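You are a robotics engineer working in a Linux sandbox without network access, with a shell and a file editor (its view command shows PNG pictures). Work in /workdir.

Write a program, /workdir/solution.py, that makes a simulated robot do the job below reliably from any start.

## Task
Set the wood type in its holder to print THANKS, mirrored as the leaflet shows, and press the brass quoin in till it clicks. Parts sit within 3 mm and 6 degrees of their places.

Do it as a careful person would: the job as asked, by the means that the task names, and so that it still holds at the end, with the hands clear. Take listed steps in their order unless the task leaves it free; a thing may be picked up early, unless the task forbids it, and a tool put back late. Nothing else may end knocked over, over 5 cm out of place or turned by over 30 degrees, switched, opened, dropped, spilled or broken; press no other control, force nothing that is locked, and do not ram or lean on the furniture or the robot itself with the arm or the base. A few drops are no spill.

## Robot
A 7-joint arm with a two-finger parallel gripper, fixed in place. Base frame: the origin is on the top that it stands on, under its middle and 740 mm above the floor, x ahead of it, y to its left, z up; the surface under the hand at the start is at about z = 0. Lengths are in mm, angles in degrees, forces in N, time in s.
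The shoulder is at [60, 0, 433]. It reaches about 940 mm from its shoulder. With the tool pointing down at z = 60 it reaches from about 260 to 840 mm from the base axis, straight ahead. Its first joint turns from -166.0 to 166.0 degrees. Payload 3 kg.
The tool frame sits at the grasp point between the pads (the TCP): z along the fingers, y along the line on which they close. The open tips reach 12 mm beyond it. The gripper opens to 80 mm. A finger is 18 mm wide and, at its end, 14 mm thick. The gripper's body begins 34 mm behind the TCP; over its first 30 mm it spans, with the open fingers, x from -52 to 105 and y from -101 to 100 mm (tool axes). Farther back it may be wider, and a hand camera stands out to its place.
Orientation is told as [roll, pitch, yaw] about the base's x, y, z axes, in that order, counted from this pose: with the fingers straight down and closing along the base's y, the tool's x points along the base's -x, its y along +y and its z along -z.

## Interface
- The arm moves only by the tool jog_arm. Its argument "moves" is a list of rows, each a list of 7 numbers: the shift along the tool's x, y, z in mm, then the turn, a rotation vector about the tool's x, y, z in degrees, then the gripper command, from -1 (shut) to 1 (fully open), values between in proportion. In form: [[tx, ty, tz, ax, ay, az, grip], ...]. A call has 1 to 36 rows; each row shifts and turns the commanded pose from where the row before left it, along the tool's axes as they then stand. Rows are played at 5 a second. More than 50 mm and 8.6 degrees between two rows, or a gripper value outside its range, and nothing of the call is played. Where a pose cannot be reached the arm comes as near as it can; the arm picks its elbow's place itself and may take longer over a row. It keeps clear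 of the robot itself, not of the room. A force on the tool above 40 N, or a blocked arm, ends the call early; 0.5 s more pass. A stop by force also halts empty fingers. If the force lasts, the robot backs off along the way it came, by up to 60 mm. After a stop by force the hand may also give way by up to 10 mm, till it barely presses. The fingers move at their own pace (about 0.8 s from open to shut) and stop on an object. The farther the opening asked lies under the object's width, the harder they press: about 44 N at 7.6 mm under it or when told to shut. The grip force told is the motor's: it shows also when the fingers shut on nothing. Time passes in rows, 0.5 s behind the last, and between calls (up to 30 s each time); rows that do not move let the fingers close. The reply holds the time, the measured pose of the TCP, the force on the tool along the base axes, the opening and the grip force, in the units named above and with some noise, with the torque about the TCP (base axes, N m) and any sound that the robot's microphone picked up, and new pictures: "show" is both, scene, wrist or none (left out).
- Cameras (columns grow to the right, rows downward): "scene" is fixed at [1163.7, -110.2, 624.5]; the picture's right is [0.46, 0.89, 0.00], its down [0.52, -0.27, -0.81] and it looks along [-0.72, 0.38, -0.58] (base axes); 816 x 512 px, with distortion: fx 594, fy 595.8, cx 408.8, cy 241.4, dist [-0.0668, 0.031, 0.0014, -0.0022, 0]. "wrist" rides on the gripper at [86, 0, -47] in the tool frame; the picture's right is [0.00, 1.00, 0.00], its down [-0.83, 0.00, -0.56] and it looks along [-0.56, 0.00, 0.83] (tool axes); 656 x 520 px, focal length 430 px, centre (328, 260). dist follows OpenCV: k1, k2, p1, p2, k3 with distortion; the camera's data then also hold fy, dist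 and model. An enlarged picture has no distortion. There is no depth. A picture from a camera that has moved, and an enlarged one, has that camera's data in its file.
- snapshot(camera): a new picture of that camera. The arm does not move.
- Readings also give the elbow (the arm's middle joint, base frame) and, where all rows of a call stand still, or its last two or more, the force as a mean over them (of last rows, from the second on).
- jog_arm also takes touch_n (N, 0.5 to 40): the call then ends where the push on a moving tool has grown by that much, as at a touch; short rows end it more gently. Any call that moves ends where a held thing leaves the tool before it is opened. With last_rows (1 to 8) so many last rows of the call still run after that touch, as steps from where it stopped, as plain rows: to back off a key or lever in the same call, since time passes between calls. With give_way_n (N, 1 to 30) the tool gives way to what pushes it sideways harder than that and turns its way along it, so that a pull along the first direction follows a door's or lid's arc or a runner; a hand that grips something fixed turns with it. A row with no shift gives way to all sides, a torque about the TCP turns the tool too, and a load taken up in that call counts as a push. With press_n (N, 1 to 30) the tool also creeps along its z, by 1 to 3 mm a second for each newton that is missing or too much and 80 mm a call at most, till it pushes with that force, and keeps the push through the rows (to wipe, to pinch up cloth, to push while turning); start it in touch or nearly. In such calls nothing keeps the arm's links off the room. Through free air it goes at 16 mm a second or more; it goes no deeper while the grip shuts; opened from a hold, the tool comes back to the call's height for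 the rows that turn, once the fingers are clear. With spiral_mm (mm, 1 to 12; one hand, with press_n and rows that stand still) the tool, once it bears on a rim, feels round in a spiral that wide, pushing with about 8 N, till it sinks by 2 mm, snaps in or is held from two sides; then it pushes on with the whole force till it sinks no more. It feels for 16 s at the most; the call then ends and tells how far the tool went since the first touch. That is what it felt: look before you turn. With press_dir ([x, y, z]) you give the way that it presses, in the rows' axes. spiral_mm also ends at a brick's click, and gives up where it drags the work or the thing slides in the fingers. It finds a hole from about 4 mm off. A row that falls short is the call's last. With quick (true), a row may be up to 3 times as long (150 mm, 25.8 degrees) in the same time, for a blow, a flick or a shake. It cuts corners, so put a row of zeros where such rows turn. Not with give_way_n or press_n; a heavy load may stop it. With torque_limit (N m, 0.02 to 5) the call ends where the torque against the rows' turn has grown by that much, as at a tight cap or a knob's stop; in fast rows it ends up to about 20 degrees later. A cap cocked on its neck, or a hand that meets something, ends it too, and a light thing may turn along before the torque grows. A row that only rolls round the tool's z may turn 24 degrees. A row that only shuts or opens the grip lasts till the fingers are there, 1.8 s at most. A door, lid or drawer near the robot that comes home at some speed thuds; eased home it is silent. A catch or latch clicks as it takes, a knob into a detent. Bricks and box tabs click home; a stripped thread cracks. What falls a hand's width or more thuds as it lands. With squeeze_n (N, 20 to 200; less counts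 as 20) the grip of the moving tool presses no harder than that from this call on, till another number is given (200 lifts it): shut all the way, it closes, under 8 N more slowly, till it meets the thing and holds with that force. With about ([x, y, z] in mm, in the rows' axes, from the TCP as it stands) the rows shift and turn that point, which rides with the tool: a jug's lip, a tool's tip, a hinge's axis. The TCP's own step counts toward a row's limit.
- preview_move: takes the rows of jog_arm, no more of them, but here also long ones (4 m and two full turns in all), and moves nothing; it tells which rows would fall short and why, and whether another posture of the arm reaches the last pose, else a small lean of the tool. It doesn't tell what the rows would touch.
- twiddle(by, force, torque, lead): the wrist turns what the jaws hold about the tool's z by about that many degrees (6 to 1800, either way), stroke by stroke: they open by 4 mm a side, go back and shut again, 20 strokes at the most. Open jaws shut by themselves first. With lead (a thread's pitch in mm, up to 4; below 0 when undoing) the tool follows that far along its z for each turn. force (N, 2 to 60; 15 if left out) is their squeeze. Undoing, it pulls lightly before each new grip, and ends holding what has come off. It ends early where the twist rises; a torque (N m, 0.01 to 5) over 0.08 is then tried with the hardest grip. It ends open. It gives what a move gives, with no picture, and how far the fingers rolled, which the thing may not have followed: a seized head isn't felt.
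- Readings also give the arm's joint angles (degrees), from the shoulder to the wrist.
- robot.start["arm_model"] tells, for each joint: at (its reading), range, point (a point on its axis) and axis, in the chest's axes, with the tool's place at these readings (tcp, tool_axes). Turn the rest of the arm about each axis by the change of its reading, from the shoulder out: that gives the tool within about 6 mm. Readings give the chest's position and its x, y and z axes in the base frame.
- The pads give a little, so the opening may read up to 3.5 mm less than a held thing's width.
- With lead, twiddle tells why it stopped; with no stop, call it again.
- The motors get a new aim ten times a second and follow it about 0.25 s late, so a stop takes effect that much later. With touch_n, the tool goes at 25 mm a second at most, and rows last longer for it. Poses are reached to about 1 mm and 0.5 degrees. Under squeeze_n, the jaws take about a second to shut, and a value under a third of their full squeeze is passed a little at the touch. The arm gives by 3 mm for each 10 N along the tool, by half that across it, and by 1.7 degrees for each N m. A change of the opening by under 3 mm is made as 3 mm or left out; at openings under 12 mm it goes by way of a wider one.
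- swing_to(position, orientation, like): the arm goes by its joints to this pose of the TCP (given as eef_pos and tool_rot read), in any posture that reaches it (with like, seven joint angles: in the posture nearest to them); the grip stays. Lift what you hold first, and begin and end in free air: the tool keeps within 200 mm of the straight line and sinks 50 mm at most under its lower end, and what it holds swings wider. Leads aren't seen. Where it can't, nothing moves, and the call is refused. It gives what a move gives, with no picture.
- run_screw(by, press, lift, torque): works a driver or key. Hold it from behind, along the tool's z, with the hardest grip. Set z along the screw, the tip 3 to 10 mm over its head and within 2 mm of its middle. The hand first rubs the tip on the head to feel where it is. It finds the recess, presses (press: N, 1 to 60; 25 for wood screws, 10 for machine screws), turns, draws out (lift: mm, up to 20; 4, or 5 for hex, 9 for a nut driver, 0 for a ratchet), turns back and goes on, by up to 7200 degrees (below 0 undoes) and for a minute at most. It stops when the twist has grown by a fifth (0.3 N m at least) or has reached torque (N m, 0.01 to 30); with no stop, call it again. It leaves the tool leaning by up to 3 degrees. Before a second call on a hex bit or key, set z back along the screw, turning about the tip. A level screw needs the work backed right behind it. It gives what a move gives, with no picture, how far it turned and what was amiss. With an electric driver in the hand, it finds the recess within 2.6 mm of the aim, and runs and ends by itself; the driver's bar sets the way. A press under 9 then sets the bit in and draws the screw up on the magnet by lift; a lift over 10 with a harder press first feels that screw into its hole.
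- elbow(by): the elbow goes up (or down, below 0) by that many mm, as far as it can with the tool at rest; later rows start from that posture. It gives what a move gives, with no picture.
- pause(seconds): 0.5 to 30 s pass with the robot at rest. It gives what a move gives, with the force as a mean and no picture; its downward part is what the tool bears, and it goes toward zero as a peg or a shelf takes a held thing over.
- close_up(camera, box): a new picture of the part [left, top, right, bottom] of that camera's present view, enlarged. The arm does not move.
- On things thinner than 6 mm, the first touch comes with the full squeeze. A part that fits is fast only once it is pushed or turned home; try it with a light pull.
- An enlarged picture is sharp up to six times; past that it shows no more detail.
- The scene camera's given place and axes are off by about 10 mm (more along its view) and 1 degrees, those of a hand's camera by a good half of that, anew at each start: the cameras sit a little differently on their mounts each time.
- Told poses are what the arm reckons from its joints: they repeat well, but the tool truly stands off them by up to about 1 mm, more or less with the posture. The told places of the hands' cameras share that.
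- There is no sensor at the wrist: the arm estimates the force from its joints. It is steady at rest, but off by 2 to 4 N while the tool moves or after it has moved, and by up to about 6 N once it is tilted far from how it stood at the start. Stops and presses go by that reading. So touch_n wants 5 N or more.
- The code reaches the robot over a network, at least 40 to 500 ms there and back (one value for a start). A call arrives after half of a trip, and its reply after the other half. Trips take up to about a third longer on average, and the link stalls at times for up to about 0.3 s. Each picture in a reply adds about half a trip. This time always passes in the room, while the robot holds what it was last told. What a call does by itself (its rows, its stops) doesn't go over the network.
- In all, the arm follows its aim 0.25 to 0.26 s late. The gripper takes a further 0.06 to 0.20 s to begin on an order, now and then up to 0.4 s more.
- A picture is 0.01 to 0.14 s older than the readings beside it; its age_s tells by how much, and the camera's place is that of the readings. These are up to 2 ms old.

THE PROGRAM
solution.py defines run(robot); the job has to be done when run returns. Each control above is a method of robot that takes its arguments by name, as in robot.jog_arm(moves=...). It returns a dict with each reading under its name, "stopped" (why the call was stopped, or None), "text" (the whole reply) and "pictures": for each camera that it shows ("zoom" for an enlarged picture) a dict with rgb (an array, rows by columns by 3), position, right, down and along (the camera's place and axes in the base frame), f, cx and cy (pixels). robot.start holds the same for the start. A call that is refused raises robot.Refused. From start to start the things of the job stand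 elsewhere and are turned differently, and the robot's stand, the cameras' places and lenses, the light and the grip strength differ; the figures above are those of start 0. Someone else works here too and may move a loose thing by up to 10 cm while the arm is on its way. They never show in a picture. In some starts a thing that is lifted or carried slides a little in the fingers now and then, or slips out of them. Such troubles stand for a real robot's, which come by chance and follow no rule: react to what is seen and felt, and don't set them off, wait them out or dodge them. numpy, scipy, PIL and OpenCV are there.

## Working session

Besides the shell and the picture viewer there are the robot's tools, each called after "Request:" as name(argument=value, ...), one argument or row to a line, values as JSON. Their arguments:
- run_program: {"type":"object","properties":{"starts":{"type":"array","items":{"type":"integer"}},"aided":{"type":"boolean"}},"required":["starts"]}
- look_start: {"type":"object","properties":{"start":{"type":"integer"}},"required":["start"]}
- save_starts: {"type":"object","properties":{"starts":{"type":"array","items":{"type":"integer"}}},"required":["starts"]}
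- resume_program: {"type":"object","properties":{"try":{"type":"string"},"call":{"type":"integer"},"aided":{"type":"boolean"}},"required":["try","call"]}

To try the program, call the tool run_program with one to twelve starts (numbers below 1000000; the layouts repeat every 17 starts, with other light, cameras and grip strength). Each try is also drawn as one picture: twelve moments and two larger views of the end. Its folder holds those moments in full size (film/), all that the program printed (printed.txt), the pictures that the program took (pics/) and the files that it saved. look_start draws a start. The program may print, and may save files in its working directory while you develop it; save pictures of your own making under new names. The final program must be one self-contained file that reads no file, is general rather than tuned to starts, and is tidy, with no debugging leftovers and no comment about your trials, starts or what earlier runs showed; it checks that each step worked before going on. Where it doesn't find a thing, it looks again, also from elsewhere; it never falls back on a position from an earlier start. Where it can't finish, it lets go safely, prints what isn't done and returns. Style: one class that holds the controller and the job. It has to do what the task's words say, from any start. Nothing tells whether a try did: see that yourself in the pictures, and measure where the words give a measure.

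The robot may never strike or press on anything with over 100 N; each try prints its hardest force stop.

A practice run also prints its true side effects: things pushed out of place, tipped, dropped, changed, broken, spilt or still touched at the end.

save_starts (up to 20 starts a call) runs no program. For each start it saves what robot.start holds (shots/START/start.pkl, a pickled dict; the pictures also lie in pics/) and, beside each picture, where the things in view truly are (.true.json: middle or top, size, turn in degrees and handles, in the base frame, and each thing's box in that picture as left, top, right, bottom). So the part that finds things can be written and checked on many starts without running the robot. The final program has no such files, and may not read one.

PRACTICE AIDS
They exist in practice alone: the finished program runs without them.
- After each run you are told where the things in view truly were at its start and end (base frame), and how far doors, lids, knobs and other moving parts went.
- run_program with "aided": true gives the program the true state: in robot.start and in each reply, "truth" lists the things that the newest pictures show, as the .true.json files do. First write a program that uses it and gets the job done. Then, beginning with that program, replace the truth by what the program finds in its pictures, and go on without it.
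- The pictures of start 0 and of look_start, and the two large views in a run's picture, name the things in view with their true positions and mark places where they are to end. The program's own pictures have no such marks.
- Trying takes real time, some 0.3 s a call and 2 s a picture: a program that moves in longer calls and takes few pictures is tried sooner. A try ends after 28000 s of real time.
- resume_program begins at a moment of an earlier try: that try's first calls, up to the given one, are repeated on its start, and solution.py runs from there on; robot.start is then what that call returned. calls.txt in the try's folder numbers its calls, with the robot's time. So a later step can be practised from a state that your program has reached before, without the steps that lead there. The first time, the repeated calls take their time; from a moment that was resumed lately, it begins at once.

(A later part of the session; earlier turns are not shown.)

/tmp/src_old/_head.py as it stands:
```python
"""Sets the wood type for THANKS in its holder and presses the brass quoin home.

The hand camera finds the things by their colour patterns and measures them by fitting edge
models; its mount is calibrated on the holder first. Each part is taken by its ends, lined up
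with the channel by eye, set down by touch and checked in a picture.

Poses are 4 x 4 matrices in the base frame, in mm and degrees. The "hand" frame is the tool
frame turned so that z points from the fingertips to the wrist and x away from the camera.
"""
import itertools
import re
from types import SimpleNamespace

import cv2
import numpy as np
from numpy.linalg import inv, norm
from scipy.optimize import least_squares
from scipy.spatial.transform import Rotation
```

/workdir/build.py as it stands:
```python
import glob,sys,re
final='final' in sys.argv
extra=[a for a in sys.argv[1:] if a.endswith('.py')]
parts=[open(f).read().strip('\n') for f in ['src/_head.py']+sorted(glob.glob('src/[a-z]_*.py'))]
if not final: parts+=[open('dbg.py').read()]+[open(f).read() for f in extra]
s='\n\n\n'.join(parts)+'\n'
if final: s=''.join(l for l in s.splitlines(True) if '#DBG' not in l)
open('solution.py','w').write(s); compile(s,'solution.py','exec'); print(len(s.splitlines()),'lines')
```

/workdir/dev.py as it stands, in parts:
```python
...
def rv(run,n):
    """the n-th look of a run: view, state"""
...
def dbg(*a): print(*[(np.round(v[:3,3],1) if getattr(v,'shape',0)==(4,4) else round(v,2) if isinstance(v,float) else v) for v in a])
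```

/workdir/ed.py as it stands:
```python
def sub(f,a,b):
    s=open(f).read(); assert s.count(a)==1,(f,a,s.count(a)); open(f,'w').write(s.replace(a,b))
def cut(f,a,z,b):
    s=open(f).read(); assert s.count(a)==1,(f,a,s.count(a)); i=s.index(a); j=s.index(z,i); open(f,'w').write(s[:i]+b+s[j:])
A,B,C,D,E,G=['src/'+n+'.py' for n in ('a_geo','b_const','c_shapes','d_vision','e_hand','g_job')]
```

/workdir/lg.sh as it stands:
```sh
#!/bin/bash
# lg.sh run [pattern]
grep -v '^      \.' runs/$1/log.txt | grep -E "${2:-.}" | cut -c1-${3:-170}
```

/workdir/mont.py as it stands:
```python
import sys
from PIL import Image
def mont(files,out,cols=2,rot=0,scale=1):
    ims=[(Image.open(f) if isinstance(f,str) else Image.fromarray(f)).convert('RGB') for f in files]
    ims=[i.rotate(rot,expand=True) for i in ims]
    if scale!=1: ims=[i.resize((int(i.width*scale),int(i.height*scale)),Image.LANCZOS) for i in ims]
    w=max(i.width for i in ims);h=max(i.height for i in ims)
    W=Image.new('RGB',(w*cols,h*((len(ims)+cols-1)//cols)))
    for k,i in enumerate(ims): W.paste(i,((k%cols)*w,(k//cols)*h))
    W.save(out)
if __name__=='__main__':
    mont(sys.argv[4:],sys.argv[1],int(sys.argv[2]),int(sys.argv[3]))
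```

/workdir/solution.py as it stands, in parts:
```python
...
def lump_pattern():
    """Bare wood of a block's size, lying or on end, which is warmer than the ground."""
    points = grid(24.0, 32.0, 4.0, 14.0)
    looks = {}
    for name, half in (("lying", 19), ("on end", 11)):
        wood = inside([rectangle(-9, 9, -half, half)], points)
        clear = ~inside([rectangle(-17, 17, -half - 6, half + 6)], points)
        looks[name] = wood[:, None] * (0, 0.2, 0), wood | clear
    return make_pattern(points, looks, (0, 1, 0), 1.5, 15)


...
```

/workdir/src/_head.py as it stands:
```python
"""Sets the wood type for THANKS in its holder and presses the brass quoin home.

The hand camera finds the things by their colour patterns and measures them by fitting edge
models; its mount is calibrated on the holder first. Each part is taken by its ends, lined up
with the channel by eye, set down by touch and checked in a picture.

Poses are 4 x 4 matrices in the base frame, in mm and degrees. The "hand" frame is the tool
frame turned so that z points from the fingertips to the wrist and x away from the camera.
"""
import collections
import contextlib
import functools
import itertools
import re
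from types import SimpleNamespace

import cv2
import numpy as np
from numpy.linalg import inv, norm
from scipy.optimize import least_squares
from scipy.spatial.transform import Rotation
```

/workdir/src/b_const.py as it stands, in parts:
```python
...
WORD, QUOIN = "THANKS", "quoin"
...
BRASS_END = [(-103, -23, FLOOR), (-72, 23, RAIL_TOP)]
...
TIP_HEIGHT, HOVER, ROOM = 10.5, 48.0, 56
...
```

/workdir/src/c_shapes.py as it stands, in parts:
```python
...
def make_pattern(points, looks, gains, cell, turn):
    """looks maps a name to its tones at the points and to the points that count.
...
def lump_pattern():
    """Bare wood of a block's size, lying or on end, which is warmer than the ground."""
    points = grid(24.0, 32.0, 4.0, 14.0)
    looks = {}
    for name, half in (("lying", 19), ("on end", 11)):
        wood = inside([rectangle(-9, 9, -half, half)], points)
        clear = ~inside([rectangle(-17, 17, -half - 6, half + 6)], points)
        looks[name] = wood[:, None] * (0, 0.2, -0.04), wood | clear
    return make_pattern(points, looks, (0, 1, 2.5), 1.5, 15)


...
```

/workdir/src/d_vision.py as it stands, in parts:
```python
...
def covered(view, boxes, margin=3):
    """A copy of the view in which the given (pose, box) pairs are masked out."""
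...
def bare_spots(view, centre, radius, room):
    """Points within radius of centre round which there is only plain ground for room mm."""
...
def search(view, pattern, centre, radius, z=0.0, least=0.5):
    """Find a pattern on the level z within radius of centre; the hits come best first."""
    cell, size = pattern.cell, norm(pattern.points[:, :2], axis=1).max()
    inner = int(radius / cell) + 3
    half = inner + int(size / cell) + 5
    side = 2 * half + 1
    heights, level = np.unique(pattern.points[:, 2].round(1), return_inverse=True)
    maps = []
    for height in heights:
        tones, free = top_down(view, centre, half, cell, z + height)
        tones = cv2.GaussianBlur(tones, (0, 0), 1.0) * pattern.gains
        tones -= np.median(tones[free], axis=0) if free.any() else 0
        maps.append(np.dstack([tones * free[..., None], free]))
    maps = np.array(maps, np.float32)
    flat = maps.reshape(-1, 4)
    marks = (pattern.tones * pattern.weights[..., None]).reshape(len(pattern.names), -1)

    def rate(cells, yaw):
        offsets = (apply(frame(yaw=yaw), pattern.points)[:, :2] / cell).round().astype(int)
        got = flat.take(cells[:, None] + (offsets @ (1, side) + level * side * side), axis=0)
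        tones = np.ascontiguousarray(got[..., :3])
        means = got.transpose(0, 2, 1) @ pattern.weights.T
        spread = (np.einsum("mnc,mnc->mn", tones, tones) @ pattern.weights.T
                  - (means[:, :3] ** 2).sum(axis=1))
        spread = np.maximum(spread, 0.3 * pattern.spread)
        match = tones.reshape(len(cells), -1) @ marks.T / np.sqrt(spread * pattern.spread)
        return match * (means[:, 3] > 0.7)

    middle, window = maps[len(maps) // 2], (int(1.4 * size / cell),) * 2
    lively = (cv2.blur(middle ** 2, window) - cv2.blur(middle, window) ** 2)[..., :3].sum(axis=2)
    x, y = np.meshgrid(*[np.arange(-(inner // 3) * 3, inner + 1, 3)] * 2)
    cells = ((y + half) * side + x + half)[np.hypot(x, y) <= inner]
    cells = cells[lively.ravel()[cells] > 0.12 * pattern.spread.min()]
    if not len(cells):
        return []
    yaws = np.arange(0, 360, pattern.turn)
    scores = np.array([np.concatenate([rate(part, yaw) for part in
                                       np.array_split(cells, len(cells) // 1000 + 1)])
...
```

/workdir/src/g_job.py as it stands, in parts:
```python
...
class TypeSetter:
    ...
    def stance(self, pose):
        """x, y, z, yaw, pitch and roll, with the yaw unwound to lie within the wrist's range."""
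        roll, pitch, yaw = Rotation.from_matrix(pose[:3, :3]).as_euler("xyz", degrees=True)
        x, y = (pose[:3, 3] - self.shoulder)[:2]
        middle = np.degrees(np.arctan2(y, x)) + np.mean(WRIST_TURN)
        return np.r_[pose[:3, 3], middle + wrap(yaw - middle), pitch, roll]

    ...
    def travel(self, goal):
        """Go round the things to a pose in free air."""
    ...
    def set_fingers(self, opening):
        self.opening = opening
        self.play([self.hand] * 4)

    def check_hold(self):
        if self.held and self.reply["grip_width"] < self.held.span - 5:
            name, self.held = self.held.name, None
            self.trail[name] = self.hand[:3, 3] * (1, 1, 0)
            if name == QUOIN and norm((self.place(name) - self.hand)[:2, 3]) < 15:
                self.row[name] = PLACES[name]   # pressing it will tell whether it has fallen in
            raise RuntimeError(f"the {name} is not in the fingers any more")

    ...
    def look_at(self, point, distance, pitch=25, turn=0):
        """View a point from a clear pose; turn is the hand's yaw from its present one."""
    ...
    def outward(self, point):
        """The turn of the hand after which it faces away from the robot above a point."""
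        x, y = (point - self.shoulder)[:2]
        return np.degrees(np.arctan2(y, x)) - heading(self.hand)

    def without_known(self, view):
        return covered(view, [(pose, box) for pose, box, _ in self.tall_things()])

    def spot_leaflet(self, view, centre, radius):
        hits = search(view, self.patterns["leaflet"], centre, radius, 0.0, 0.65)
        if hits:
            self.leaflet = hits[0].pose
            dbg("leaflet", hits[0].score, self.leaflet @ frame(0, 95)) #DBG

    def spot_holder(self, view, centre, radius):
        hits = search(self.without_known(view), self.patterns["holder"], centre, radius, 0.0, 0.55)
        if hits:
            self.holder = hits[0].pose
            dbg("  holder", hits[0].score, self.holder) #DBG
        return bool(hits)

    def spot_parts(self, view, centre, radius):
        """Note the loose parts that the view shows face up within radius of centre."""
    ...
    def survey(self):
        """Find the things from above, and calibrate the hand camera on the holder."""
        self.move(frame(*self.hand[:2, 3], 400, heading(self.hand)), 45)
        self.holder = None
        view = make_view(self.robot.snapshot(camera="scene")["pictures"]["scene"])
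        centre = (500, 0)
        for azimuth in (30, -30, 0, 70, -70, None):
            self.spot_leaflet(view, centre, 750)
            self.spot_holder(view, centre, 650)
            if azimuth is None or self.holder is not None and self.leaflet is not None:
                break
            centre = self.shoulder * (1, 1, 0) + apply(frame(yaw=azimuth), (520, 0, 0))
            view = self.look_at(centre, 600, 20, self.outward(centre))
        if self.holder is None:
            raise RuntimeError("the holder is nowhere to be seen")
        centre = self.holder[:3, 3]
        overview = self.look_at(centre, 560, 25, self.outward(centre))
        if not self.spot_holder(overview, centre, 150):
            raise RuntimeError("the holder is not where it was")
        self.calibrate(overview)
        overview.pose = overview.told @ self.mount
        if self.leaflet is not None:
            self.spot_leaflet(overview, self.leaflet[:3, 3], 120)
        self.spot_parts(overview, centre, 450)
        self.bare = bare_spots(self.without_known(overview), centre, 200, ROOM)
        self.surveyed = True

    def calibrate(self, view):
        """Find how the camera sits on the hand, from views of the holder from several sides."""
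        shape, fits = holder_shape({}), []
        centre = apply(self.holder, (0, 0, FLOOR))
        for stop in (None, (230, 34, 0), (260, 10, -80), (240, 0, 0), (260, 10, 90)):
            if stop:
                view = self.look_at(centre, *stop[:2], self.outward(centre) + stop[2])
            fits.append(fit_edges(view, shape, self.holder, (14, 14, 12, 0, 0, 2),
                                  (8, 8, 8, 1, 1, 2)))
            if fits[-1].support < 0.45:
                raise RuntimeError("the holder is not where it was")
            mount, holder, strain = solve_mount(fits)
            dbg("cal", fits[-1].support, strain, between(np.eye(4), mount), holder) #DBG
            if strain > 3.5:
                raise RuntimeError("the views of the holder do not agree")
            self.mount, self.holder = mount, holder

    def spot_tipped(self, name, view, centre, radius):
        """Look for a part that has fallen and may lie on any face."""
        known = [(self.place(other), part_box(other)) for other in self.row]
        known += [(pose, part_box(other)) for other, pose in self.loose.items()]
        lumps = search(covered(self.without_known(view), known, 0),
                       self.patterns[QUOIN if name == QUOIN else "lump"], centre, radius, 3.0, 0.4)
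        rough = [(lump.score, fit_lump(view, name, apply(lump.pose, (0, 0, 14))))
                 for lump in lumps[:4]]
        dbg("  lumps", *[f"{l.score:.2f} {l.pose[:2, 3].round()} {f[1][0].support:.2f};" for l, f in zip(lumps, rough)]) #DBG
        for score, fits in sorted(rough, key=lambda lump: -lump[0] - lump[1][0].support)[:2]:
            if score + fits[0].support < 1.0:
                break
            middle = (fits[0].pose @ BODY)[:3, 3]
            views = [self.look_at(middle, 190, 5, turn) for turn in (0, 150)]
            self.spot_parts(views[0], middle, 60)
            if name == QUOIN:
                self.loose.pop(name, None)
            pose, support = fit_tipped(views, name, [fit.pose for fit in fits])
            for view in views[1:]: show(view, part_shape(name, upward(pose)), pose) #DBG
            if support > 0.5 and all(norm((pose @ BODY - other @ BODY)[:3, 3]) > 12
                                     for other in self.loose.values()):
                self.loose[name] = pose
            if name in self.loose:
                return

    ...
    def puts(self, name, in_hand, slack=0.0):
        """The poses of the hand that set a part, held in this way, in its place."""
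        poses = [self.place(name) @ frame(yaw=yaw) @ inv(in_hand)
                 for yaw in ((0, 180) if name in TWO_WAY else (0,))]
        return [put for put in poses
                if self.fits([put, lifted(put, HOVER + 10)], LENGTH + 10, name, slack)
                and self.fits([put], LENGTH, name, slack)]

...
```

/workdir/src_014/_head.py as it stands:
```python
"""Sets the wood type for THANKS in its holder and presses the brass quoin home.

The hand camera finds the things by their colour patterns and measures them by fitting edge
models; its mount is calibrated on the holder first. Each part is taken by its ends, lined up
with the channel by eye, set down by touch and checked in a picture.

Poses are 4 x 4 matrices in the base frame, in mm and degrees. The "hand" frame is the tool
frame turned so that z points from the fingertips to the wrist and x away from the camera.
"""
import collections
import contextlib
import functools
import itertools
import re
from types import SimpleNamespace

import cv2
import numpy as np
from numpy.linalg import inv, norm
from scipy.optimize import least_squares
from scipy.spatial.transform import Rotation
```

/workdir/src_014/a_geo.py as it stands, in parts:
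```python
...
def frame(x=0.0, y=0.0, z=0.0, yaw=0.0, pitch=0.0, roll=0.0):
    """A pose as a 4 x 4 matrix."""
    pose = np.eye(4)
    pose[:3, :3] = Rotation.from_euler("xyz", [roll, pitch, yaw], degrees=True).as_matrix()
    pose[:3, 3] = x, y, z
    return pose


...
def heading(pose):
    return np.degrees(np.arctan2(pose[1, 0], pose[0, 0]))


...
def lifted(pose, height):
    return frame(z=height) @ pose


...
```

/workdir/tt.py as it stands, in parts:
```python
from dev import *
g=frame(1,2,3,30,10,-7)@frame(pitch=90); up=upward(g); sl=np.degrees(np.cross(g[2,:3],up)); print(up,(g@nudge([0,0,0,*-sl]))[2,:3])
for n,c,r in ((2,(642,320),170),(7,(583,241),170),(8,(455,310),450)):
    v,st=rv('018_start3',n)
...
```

View /tmp/a.png

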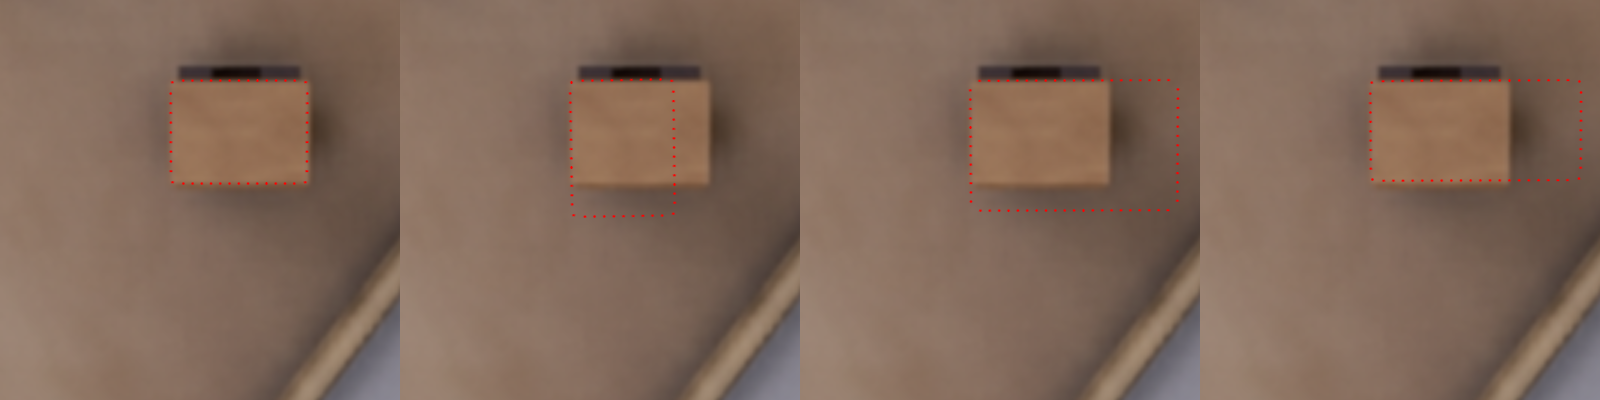

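```bash
cd /workdir && python3 - <<'E'
from ed import *
sub(C,"(0, 0.2, -0.04), wood | clear\n    return make_pattern(points, looks, (0, 1, 2.5), 1.5, 15)","(0, 0.2, 0), wood | clear\n    return make_pattern(points, looks, (0, 1, 0), 1.5, 15)")
sub(D,'''        tones = cv2.GaussianBlur(tones, (0, 0), 1.0) * pattern.gains
        tones -= np.median(tones[free], axis=0) if free.any() else 0
        maps.append(np.dstack([tones * free[..., None], free]))
    maps = np.array(maps, np.float32)
''','''        seen = np.dstack([tones * pattern.gains, np.ones_like(free)]) * free[..., None]
        around = cv2.blur(seen, window)
        tones = np.where(free[..., None], seen, around / (around[..., 3:] + 1e-4))[..., :3]
        maps.append(np.dstack([cv2.GaussianBlur(tones, (0, 0), 1.0), free]))
    maps = np.array(maps, np.float32)
''')
sub(D,"    side = 2 * half + 1\n    heights","    side, window = 2 * half + 1, (int(1.4 * size / cell),) * 2\n    heights")
sub(D,"    middle, window = maps[len(maps) // 2], (int(1.4 * size / cell),) * 2\n","    middle = maps[len(maps) // 2]\n")
sub(G,'''        lumps = search(covered(self.without_known(view), known, 0),
                       self.patterns[QUOIN if name == QUOIN else "lump"], centre, radius, 3.0, 0.4)
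''','''        known += [(self.holder, BRASS_END)] * (name != QUOIN)
        lumps = search(covered(self.without_known(view), known, 1),
                       self.patterns[QUOIN if name == QUOIN else "lump"], centre, radius, 3.0, 0.4)
''')
E
python3 tt.py | head -4; ls t_*.py; cat > stress.py <<'E'
import random
class Stress(TypeSetter):
    def deliver(self):
        name=self.held.name
        if not hasattr(self,'todo'):
            self.rnd=random.Random(int(abs(self.robot.start['eef_pos'][0])*10)); self.todo=self.rnd.sample(list(WORD),2)+[QUOIN]
        if name in self.todo and self.held.tries==2:
            self.todo.remove(name); r=self.rnd
            mode=r.choice(['tray','way','way','holder'])
            a=self.hand; puts=self.puts(name,self.held.pose,2.0)
            if puts:
                b=lifted(puts[0],HOVER+5); k={'tray':0,'way':r.uniform(.3,.85),'holder':1}[mode]
                for _ in range(8):
                    g=frame(*(a[:3,3]*(1-k)+b[:3,3]*k+(r.uniform(-12,12),r.uniform(-12,12),0)),heading(b if k>.5 else a)+r.uniform(-15,15),r.uniform(10,45),r.uniform(-8,8))
                    try: self.travel(g); break
                    except RuntimeError: pass
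                dbg('STRESS drop',name,mode,self.stance(self.hand)); print('drop',name,mode)
                h,self.held=self.held,None; self.set_fingers(70); self.held=h; self.reply['grip_width']=0; self.check_hold()
        super().deliver()
def run(robot):
    Stress(robot).run()
E
python3 build.py stress.py
```

```text
(np.float64(-1.0), np.float64(-0.0), np.float64(-0.0)) [-0.99999872 -0.00090965 -0.00131613]
2 ['Y', 'quoin'] [('lying', 0.96, [686.0, 336.0]), ('lying', 0.92, [758.0, 275.0]), ('lying', 0.46, [720.0, 198.0]), ('lying', 0.43, [753.0, 212.0]), ('lying', 0.42, [636.0, 210.0]), ('lying', 0.42, [795.0, 299.0])]
7 ['Y', 'quoin', 'S'] [('on end', 0.96, [576.0, 244.0]), ('lying', 0.49, [754.0, 211.0]), ('lying', 0.44, [698.0, 187.0]), ('lying', 0.42, [632.0, 206.0]), ('lying', 0.41, [667.0, 392.0])]
8 ['Y', 'quoin', 'S'] [('lying', 0.95, [146.0, 196.0]), ('lying', 0.92, [576.0, 247.0]), ('lying', 0.91, [438.0, 396.0]), ('lying', 0.61, [94.0, 223.0]), ('lying', 0.58, [130.0, 130.0]), ('lying', 0.56, [52.0, 223.0])]
t_held.py
t_lay.py
t_mc.py
t_part.py
t_part2.py
t_part3.py
t_plan.py
t_search.py
t_spot.py
1418 lines
```

```bash
cd /workdir && for s in 3 5 106 108 109; do echo $s $(./lg.sh 014_start$s 'p5   part' 200 | awk '{print $4,$5,$6";"}'); done; python3 - <<'E'
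from dev import *
ims=[np.clip(rv('014_start'+s,1)[0].rgb-12,0,255).astype(np.uint8) for s in ('3','5','106','108','109','103')]
cv2.imwrite('/tmp/a.png',np.vstack([np.hstack(ims[:3]),np.hstack(ims[3:])])[...,::-1])
E
```

```text
3 T 0.88 0.94; K 0.87 0.94; Y 0.85 0.90; H 0.83 0.94; A 0.79 0.96; N 0.64 0.90; quoin 0.88 0.83;
5 H 0.92 0.92; K 0.92 0.96; Y 0.90 0.92; A 0.85 0.96; N 0.84 0.99; T 0.81 0.98; E 0.69 0.87; E 0.62 0.15; E 0.61 0.18; quoin 0.96 1.00;
106 T 0.91 0.94; A 0.87 0.94; N 0.87 0.96; E 0.80 0.88; K 0.66 0.88;
108 H 0.89 0.95; K 0.85 0.86; T 0.85 0.82; Y 0.83 0.90; A 0.81 0.95; E 0.75 0.85; N 0.61 0.90; quoin 0.90 0.91;
109 T 0.90 0.90; A 0.90 0.93; K 0.83 0.87;
```

View /tmp/a.png

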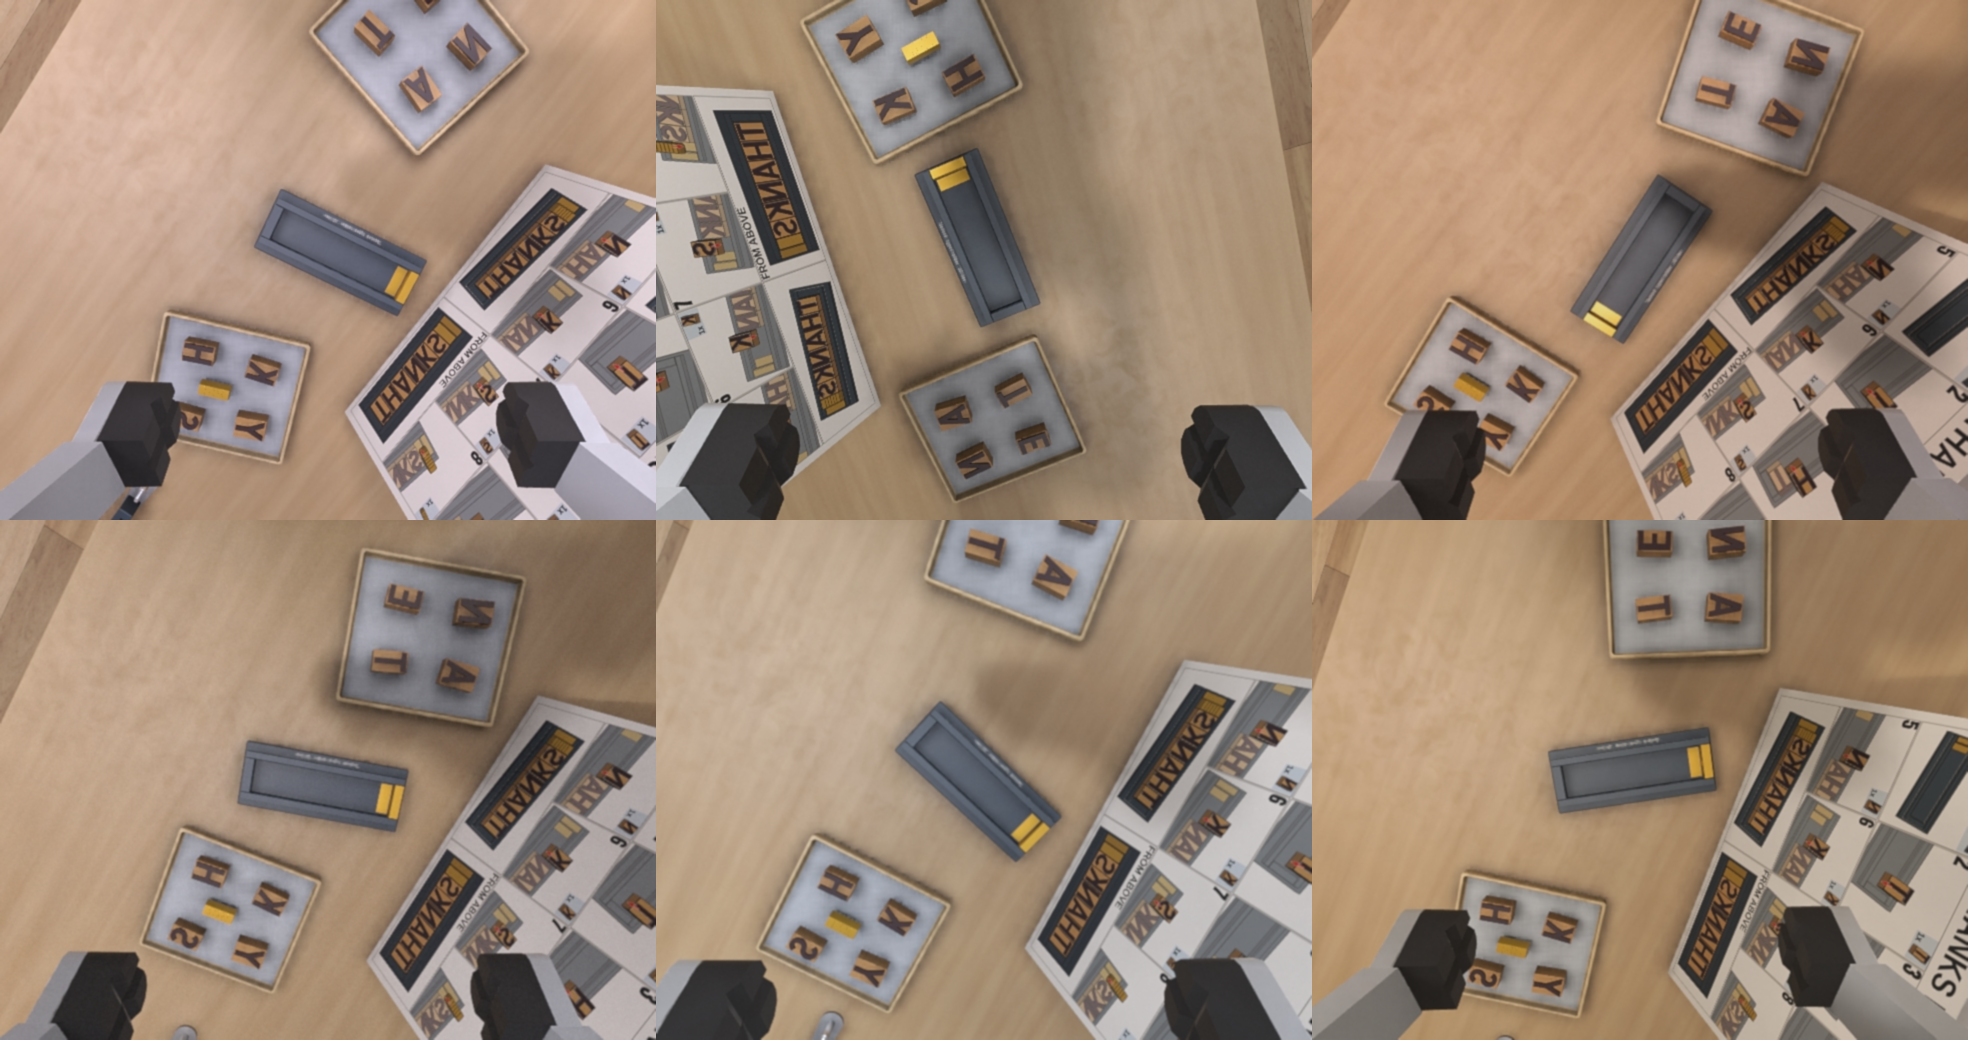

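```bash
cd /workdir && python3 - <<'E'
from ed import *
cut(G,'''        overview = self.look_at(centre, 560, 25, self.outward(centre))
''','''    def calibrate''','''        view = self.look_at(centre, 560, 25, self.outward(centre))
        if not self.spot_holder(view, centre, 150):
            raise RuntimeError("the holder is not where it was")
        self.calibrate(view)
        view = self.look_at(centre, 560, 25, self.outward(centre))
        if self.leaflet is not None:
            self.spot_leaflet(view, self.leaflet[:3, 3], 120)
        self.bare = bare_spots(self.without_known(view), centre, 200, ROOM)
        self.spot_parts(view, centre, 450)
        self.surveyed = True
        points = [pose[:3, 3] for pose in self.loose.values()]
        while points:
            middle = np.mean([point for point in points if norm(point - points[0]) < 170], axis=0)
            self.spot_parts(self.look_at(middle, 330, 30), middle, 190)
            points = [point for point in points[1:] if norm(point - middle) > 130]

''')
E
python3 build.py stress.py
```

```text
1423 lines
```

Request:
run_program(
  starts=[103,106,109],
)

```text
start 103: the program ran to its end; ended at 797 s after 525 calls; force stops 0; side effects: none; picture: runs/019_start103/film.png
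truly, at the start (base frame, mm): iron type holder middle [509.0, -169.0, 11.0], turned -102.0 degrees; letter t block middle [331.0, -75.0, 18.0], turned -13.0 degrees; letter h block middle [623.0, -407.0, 18.0], turned -31.0 degrees; letter a block middle [360.0, 5.0, 18.0], turned -24.0 degrees; letter n block middle [290.0, 31.0, 18.0], turned -14.0 degrees; letter k block middle [676.0, -337.0, 18.0], turned -38.0 degrees; letter s block middle [703.0, -459.0, 18.0], turned -36.0 degrees; brass quoin middle [680.0, -408.0, 17.0], turned -33.0 degrees; wood type leaflet middle [698.0, -15.0, 133.0], turned -40.0 degrees; wood type tray middle [312.0, -23.0, 8.0], turned -18.0 degrees; letter e block middle [262.0, -49.0, 18.0], turned -21.0 degrees
truly, at the end (base frame, mm): iron type holder middle [509.0, -169.0, 11.0], turned -102.0 degrees; letter t block middle [494.0, -244.0, 24.0], turned -102.0 degrees; letter h block middle [499.0, -218.0, 24.0], turned -102.0 degrees; letter a block middle [505.0, -190.0, 24.0], turned -102.0 degrees; letter n block middle [511.0, -162.0, 24.0], turned -102.0 degrees; letter k block middle [516.0, -135.0, 24.0], turned -102.0 degrees; letter s block middle [521.0, -110.0, 24.0], turned -102.0 degrees; brass quoin middle [526.0, -89.0, 23.0], turned -102.0 degrees; wood type leaflet middle [698.0, -15.0, 133.0], turned -40.0 degrees; wood type tray middle [312.0, -23.0, 8.0], turned -18.0 degrees; letter e block middle [262.0, -49.0, 18.0], turned -21.0 degrees; quoin tray middle [689.0, -399.0, 8.0], turned -34.0 degrees; letter y block middle [748.0, -383.0, 18.0], turned -31.0 degrees
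drop H tray
Setback: the H is not in the fingers any more.
drop K way
Setback: the K is not in the fingers any more.
drop quoin tray
Setback: the quoin is not in the fingers any more.
Setback: the quoin has not gone into the channel.
THANKS is set and the quoin has clicked.

start 106: the program ran to its end; ended at 604 s after 398 calls; force stops 0; side effects: none; picture: runs/019_start106/film.png
truly, at the start (base frame, mm): iron type holder middle [467.0, 336.0, 11.0], turned -173.0 degrees; letter t block middle [251.0, 275.0, 18.0], turned 26.0 degrees; letter h block middle [694.0, 234.0, 18.0], turned 8.0 degrees; letter a block middle [223.0, 355.0, 18.0], turned 15.0 degrees; letter n block middle [153.0, 331.0, 18.0], turned 25.0 degrees; letter k block middle [690.0, 322.0, 18.0], turned 1.0 degrees; letter s block middle [789.0, 245.0, 18.0], turned 3.0 degrees; brass quoin middle [738.0, 269.0, 17.0], turned 6.0 degrees; letter e block middle [181.0, 251.0, 18.0], turned 18.0 degrees; wood type tray middle [204.0, 303.0, 8.0], turned 21.0 degrees; wood type leaflet middle [454.0, 543.0, 133.0], turned -1.0 degrees; quoin tray middle [737.0, 281.0, 8.0], turned 6.0 degrees
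truly, at the end (base frame, mm): iron type holder middle [467.0, 336.0, 11.0], turned -173.0 degrees; letter t block middle [390.0, 327.0, 24.0], turned -173.0 degrees; letter h block middle [416.0, 330.0, 24.0], turned 7.0 degrees; letter a block middle [444.0, 333.0, 24.0], turned -173.0 degrees; letter n block middle [473.0, 337.0, 24.0], turned 7.0 degrees; letter k block middle [500.0, 340.0, 24.0], turned -173.0 degrees; letter s block middle [526.0, 343.0, 24.0], turned 7.0 degrees; brass quoin middle [547.0, 345.0, 23.0], turned -173.0 degrees; wood type leaflet middle [454.0, 543.0, 133.0], turned -1.0 degrees; wood type tray middle [204.0, 303.0, 8.0], turned 21.0 degrees; letter e block middle [181.0, 251.0, 18.0], turned 18.0 degrees; quoin tray middle [737.0, 281.0, 8.0], turned 6.0 degrees; letter y block middle [772.0, 331.0, 18.0], turned 9.0 degrees
Setback: the T is not where it was.
drop H way
Setback: the H is not in the fingers any more.
drop A holder
Setback: the A is not in the fingers any more.
drop quoin tray
Setback: the quoin is not in the fingers any more.
THANKS is set and the quoin has clicked.

start 109: the program ran to its end; ended at 1434 s after 689 calls; force stops 0; side effects: none; picture: runs/019_start109/film.png
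truly, at the start (base frame, mm): iron type holder middle [597.0, -159.0, 11.0], turned -150.0 degrees; letter t block middle [338.0, -75.0, 18.0], turned -32.0 degrees; letter h block middle [668.0, -368.0, 18.0], turned -43.0 degrees; letter a block middle [391.0, -8.0, 18.0], turned -43.0 degrees; letter n block middle [333.0, 39.0, 18.0], turned -33.0 degrees; letter k block middle [734.0, -311.0, 18.0], turned -50.0 degrees; letter s block middle [736.0, -436.0, 18.0], turned -48.0 degrees; brass quoin middle [723.0, -381.0, 17.0], turned -45.0 degrees; wood type tray middle [337.0, -20.0, 8.0], turned -37.0 degrees; letter e block middle [281.0, -28.0, 18.0], turned -40.0 degrees; wood type leaflet middle [742.0, 49.0, 133.0], turned -43.0 degrees
truly, at the end (base frame, mm): iron type holder middle [597.0, -160.0, 11.0], turned -150.0 degrees; letter t block middle [531.0, -198.0, 24.0], turned -150.0 degrees; letter h block middle [553.0, -185.0, 24.0], turned 30.0 degrees; letter a block middle [578.0, -171.0, 24.0], turned -150.0 degrees; letter n block middle [603.0, -156.0, 24.0], turned 30.0 degrees; letter k block middle [627.0, -143.0, 24.0], turned -150.0 degrees; letter s block middle [664.0, -124.0, 29.0], turned -59.0 degrees; brass quoin middle [723.0, -381.0, 17.0], turned -45.0 degrees; wood type tray middle [337.0, -20.0, 8.0], turned -37.0 degrees; letter e block middle [281.0, -28.0, 18.0], turned -40.0 degrees; wood type leaflet middle [742.0, 49.0, 133.0], turned -43.0 degrees
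drop H way
Setback: the H is not in the fingers any more.
drop S holder
Setback: the S is not in the fingers any more.
Setback: the S is nowhere to be seen.
Setback: the S is nowhere to be seen.
Setback: the S is nowhere to be seen.
Setback: the S is nowhere to be seen.
Setback: the S is nowhere to be seen.
Setback: the S is nowhere to be seen.
Setback: the S is nowhere to be seen.
Setback: the S is nowhere to be seen.
Setback: the S is nowhere to be seen.
Setback: the S is nowhere to be seen.
Setback: the S is nowhere to be seen.
Setback: the S is nowhere to be seen.
Setback: the S is nowhere to be seen.
Not done: the S is not set, the quoin is not set, the quoin has not clicked
```

```bash
cd /workdir; for s in 103 106; do ./lg.sh 019_start$s 'STRESS|lumps|option|plan|set down|SETBACK|depth|pressed' 150 | awk '/option/{if(c++>1)next} !/option/{c=0} 1' | sed 's/np.float64//g' | awk '/STRESS/{p=1} p' | grep -v 'depth 0' | head -44; echo; done; ./lg.sh 019_start109 'STRESS|lumps|option|part S|SETBACK' 150 | sed 's/np.float64//g'| awk '/drop S/{p=1} p' | head -24
```

```text
123s p13 STRESS drop H tray [612.2 -415.1 76.1 147.9 28.2 0.9]
125s p13 SETBACK the H is not in the fingers any more
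135s p15   lumps 1.00 [ 639. -432.] 0.96; 0.40 [ 755. -369.] 0.41; 0.40 [ 771. -432.] 0.25; 0.40 [ 620. -477.] 0.24;
152s p17     option 136.86 0.88 <637.1 -433.1 18.7 y127.7> ((-1.0), (0.0), (-0.0)) 0.06
152s p17     option 136.85 0.88 <637.1 -433.1 18.7 y-52.3> ((1.0), (-0.0), (-0.0)) 0.06
152s p17 plan H 0 22.50 1 [0.0 0.0 28.4 180.0 -15.0] pick [638.4 -433.9 33.6 146.2] put [638.4 -433.9 33.6 146.2]
182s p18 set down H [629.4 -212.8 24.9 150.0 49.0 0.0] 2.56
200s p20 plan H 0 0.00 2 [0.0 0.0 22.5 180.0 0.0] pick [638.2 -218.3 23.1 -29.4] put [499.2 -218.3 34.5 -101.3]
230s p22   depth 4 [-2.7 0.6 3.4 -0.0 -0.1 0.1]
241s p23 plan A 0 0.00 2 [0.0 0.0 22.5 360.0 0.0] pick [358.6 5.8 28.9 -23.9] put [504.4 -190.0 34.5 -101.3]
267s p25   depth 4 [-3.1 0.1 3.3 -0.1 -0.2 0.1]
278s p26 plan N 0 15.00 2 [0.0 0.0 24.4 360.0 15.0] pick [289.0 31.2 30.2 -14.0] put [509.9 -161.1 36.8 -101.3]
302s p28   depth 4 [-4.1 0.1 3.6 0.1 -0.0 0.2]
311s p29 plan K 0 0.00 2 [0.0 0.0 22.5 360.0 0.0] pick [676.9 -337.1 28.3 -37.7] put [515.6 -134.4 35.0 -101.3]
329s p30 STRESS drop K way [547.3 -181.3 86.5 -115.6 25.8 3.9]
331s p30 SETBACK the K is not in the fingers any more
338s p32   lumps 0.92 [ 576. -250.] 0.73; 0.59 [ 585. -229.] 0.18; 0.51 [ 388. -106.] 0.20; 0.49 [ 640. -288.] 0.19;
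356s p34     option 122.06 0.78 <571.3 -252.5 13.3 y-42.0> ((-1.0), (0.0), (-0.0)) 0.08
356s p34     option 117.82 0.76 <571.3 -252.0 13.8 y122.0> ((-1.0), (-0.0), (0.0)) 0.03
356s p34 plan K 0 26.30 1 [5.1 -0.0 27.0 -180.0 -8.0] pick [566.3 -248.3 27.2 -40.8] put [566.3 -248.3 27.2 -40.8]
380s p35 set down K [605.8 -239.5 28.3 -60.0 52.0 0.0] 0.00
398s p37 plan K 0 0.00 2 [0.0 0.0 22.5 360.0 0.0] pick [601.2 -233.7 26.5 -62.1] put [515.1 -134.5 34.8 -101.3]
420s p39   depth 2 [-3.6 0.3 3.2 -0.0 0.0 -0.0]
431s p40 plan S 0 8.00 2 [0.0 0.0 23.6 360.0 8.0] pick [703.6 -458.4 30.1 144.2] put [520.3 -109.2 36.0 78.7]
461s p42   depth 4 [-4.9 0.3 3.6 0.2 0.2 0.2]
470s p43 plan quoin 0 14.30 2 [-3.5 0.0 22.5 180.0 0.0] pick [676.0 -406.2 29.5 147.2] put [525.2 -87.2 34.0 78.7]
487s p44 STRESS drop quoin tray [686.4 -415.5 76.5 161.6 36.6 8.2]
489s p44 SETBACK the quoin is not in the fingers any more
498s p46   lumps 0.95 [ 683. -420.] 0.78;
513s p48     option 116.80 0.96 <683.5 -420.8 15.4 y-25.0> ((1.0), (-0.0), (0.0)) 0.06
513s p48     option 115.76 0.95 <683.5 -420.8 15.4 y155.0> ((-1.0), (0.0), (0.0)) 0.06
513s p48 plan quoin 0 44.30 1 [-4.6 0.0 20.4 360.0 -20.0] pick [679.0 -418.4 27.7 -28.2] put [679.0 -418.4 27.7 -28.2]
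533s p49 set down quoin [546.4 -335.7 24.9 -0.0 49.0 0.0] 2.96
553s p51   lumps 0.88 [ 541. -336.] 0.82;
566s p53     option 116.69 0.99 <542.9 -335.6 12.3 y-179.6> ((0.0), (-0.0), (1.0)) 0.03
566s p53     option 116.69 0.99 <542.9 -335.6 12.3 y0.4> ((-0.0), (0.0), (1.0)) 0.03
566s p53 plan quoin 0 14.30 2 [-3.5 0.0 22.5 180.0 0.0] pick [546.4 -335.6 24.8 0.4] put [524.7 -87.4 34.1 78.7]
600s p55   depth 4 [0.5 -0.1 10.4 0.2 -0.1 0.1]
601s p55   depth 4 [0.7 0.7 9.1 0.2 -0.2 0.1]
601s p55 SETBACK the quoin has not gone into the channel
602s p55 set down quoin [609.2 -185.2 20.3 90.0 -2.0 0.0] 1.35
620s p57   lumps 0.94 [ 610. -188.] 0.86; 0.53 [535. -82.] 0.51;
635s p59     option 108.57 0.89 <609.3 -186.9 13.8 y90.0> ((-0.0), (0.0), (-1.0)) 0.06
635s p59     option 107.52 0.88 <609.3 -186.9 13.8 y-90.0> ((0.0), (-0.0), (-1.0)) 0.06

182s p19 STRESS drop H way [589.9 280.2 81.7 184.2 39.7 -7.0]
184s p19 SETBACK the H is not in the fingers any more
191s p21   lumps 0.98 [611. 310.] 0.46; 0.48 [730. 183.] 0.22; 0.46 [649. 219.] 0.18; 0.46 [518. 394.] 0.26;
212s p23     option 101.89 0.75 <613.0 306.4 13.5 y162.9> ((1.0), (0.0), (0.0)) 0.02
212s p23     option 98.68 0.74 <612.8 306.1 15.2 y172.4> ((-1.0), (0.0), (-0.0)) 0.11
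212s p23 plan H 0 22.50 1 [0.0 0.0 28.4 360.0 -15.0] pick [614.3 307.0 28.4 204.5] put [614.3 307.0 28.4 204.5]
245s p24 set down H [555.6 173.3 24.9 180.0 49.0 0.0] 2.73
265s p26 plan H 0 14.30 2 [5.9 0.0 22.5 360.0 0.0] pick [576.2 173.8 24.6 0.4] put [423.8 332.4 34.3 6.6]
302s p29 plan A 0 0.00 2 [0.0 0.0 22.5 360.0 0.0] pick [223.7 355.4 29.5 14.8] put [445.9 334.0 34.5 186.6]
320s p30 STRESS drop A holder [440.7 328.6 87.6 171.9 19.8 2.7]
322s p30 SETBACK the A is not in the fingers any more
328s p32 plan A 0 0.00 1 [0.0 0.0 22.5 360.0 0.0] pick [468.1 334.8 40.8 138.1] put [468.1 334.8 40.8 138.1]
346s p33 set down A [481.1 241.1 29.0 150.0 1.0 0.0] 0.00
364s p35 plan A 0 0.00 2 [0.0 0.0 22.5 360.0 0.0] pick [481.4 239.6 27.4 150.4] put [446.3 334.6 34.6 186.6]
396s p38 plan N 0 0.00 2 [0.0 0.0 22.5 360.0 0.0] pick [153.5 332.2 28.6 24.5] put [475.4 338.3 34.4 6.6]
433s p41 plan K 0 0.00 2 [0.0 0.0 22.5 180.0 0.0] pick [691.5 323.4 28.5 181.1] put [502.1 340.8 34.1 6.6]
470s p44 plan S 0 0.00 2 [0.0 0.0 22.5 360.0 0.0] pick [789.8 246.0 28.7 183.3] put [527.5 343.5 34.1 186.6]
507s p47 plan quoin 0 14.30 2 [-3.5 0.0 22.5 360.0 0.0] pick [742.6 271.5 29.6 185.9] put [550.9 346.7 33.1 186.5]
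520s p48 STRESS drop quoin tray [747.5 281.4 77.3 190.2 24.3 4.8]
522s p48 SETBACK the quoin is not in the fingers any more
531s p50   lumps 0.52 [754. 280.] 0.75;
545s p52     option 109.28 0.92 <753.1 279.7 19.6 y-171.9> ((-0.0), (-0.0), (1.0)) 0.12
545s p52     option 106.85 0.91 <753.1 279.7 19.6 y8.1> ((0.0), (0.0), (1.0)) 0.12
545s p52 plan quoin 0 14.30 2 [3.5 -0.0 22.5 180.0 0.0] pick [749.6 279.2 32.1 8.1] put [550.9 346.8 33.9 186.5]
596s p56   pressed 20 [-0.7 0.6 2.4 0.1 0.1 -0.0]
598s p56   pressed 26 [-0.7 0.3 1.0 0.1 0.1 -0.0]

411s p38 STRESS drop S holder [648.9 -140.3 89.4 23.1 14.2 -5.6]
413s p38 SETBACK the S is not in the fingers any more
420s p40   lumps 0.49 [ 674. -292.] 0.17; 0.47 [ 704. -262.] 0.18; 0.42 [ 553. -251.] 0.26;
432s p41   lumps 0.46 [ 627. -342.] 0.22; 0.45 [ 837. -406.] 0.18; 0.44 [ 672. -295.] 0.21; 0.43 [ 701. -267.] 0.23;
447s p42   lumps 0.47 [ 313. -500.] 0.08; 0.46 [ 342. -527.] 0.07; 0.44 [430. -58.] 0.25; 0.44 [ 589. -224.] 0.27;
458s p43   lumps 0.58 [ 834. -416.] 0.22; 0.48 [ 642. -431.] 0.22; 0.47 [ 620. -411.] 0.20; 0.43 [ 771. -275.] 0.32;
468s p44   lumps 0.48 [ 653. -431.] 0.30; 0.44 [ 634. -412.] 0.24; 0.44 [ 836. -412.] 0.20; 0.43 [ 772. -464.] 0.26;
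480s p45   lumps 0.46 [405.  59.] 0.21; 0.45 [434. -58.] 0.10; 0.44 [426.  44.] 0.20; 0.43 [356.  95.] 0.19;
493s p46   lumps 0.42 [ 273. -101.] 0.38; 0.42 [291.  67.] 0.19; 0.42 [214. -14.] 0.20; 0.41 [ 315. -131.] 0.42;
493s p46 SETBACK the S is nowhere to be seen
506s p48   lumps 0.50 [ 677. -290.] 0.21; 0.47 [ 704. -263.] 0.17; 0.42 [ 773. -265.] 0.32; 0.41 [620. -86.] 0.22;
516s p49   lumps 0.45 [ 836. -408.] 0.18; 0.45 [ 635. -334.] 0.28; 0.45 [ 893. -441.] 0.29; 0.44 [ 672. -295.] 0.33;
529s p50   lumps 0.47 [ 556. -121.] 0.37; 0.45 [ 625. -337.] 0.23; 0.45 [ 601. -217.] 0.34; 0.42 [403. -93.] 0.20;
541s p51   lumps 0.47 [ 479. -222.] 0.16; 0.45 [ 834. -414.] 0.19; 0.42 [ 636. -425.] 0.18; 0.41 [ 630. -339.] 0.30;
550s p52   lumps 0.48 [ 656. -434.] 0.30; 0.45 [ 638. -416.] 0.23; 0.44 [ 836. -412.] 0.21; 0.43 [ 770. -466.] 0.26;
561s p53   lumps 0.46 [409.  56.] 0.20; 0.46 [435. -56.] 0.18; 0.43 [357.  94.] 0.19; 0.43 [387.  73.] 0.20;
573s p54   lumps 0.42 [290.  68.] 0.21; 0.42 [217. -10.] 0.19; 0.41 [ 272. -101.] 0.37; 0.40 [242. -79.] 0.37;
573s p54 SETBACK the S is nowhere to be seen
585s p56   lumps 0.50 [ 677. -290.] 0.21; 0.47 [ 703. -265.] 0.18; 0.41 [ 773. -265.] 0.31; 0.41 [613. -91.] 0.23;
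595s p57   lumps 0.46 [ 633. -336.] 0.18; 0.46 [ 837. -406.] 0.18; 0.45 [ 894. -441.] 0.28; 0.44 [ 673. -295.] 0.30;
607s p58   lumps 0.47 [ 555. -123.] 0.34; 0.45 [ 622. -342.] 0.22; 0.45 [ 601. -217.] 0.34; 0.41 [402. -96.] 0.20;
616s p59   lumps 0.49 [ 477. -219.] 0.13; 0.46 [ 839. -414.] 0.20; 0.42 [ 636. -425.] 0.21; 0.41 [ 804. -305.] 0.24;
624s p60   lumps 0.48 [ 657. -436.] 0.30; 0.45 [ 638. -416.] 0.23; 0.44 [ 836. -412.] 0.21; 0.43 [ 768. -467.] 0.26;
633s p61   lumps 0.46 [434. -55.] 0.18; 0.46 [404.  59.] 0.20; 0.43 [358.  94.] 0.19; 0.42 [430.  41.] 0.19;
```

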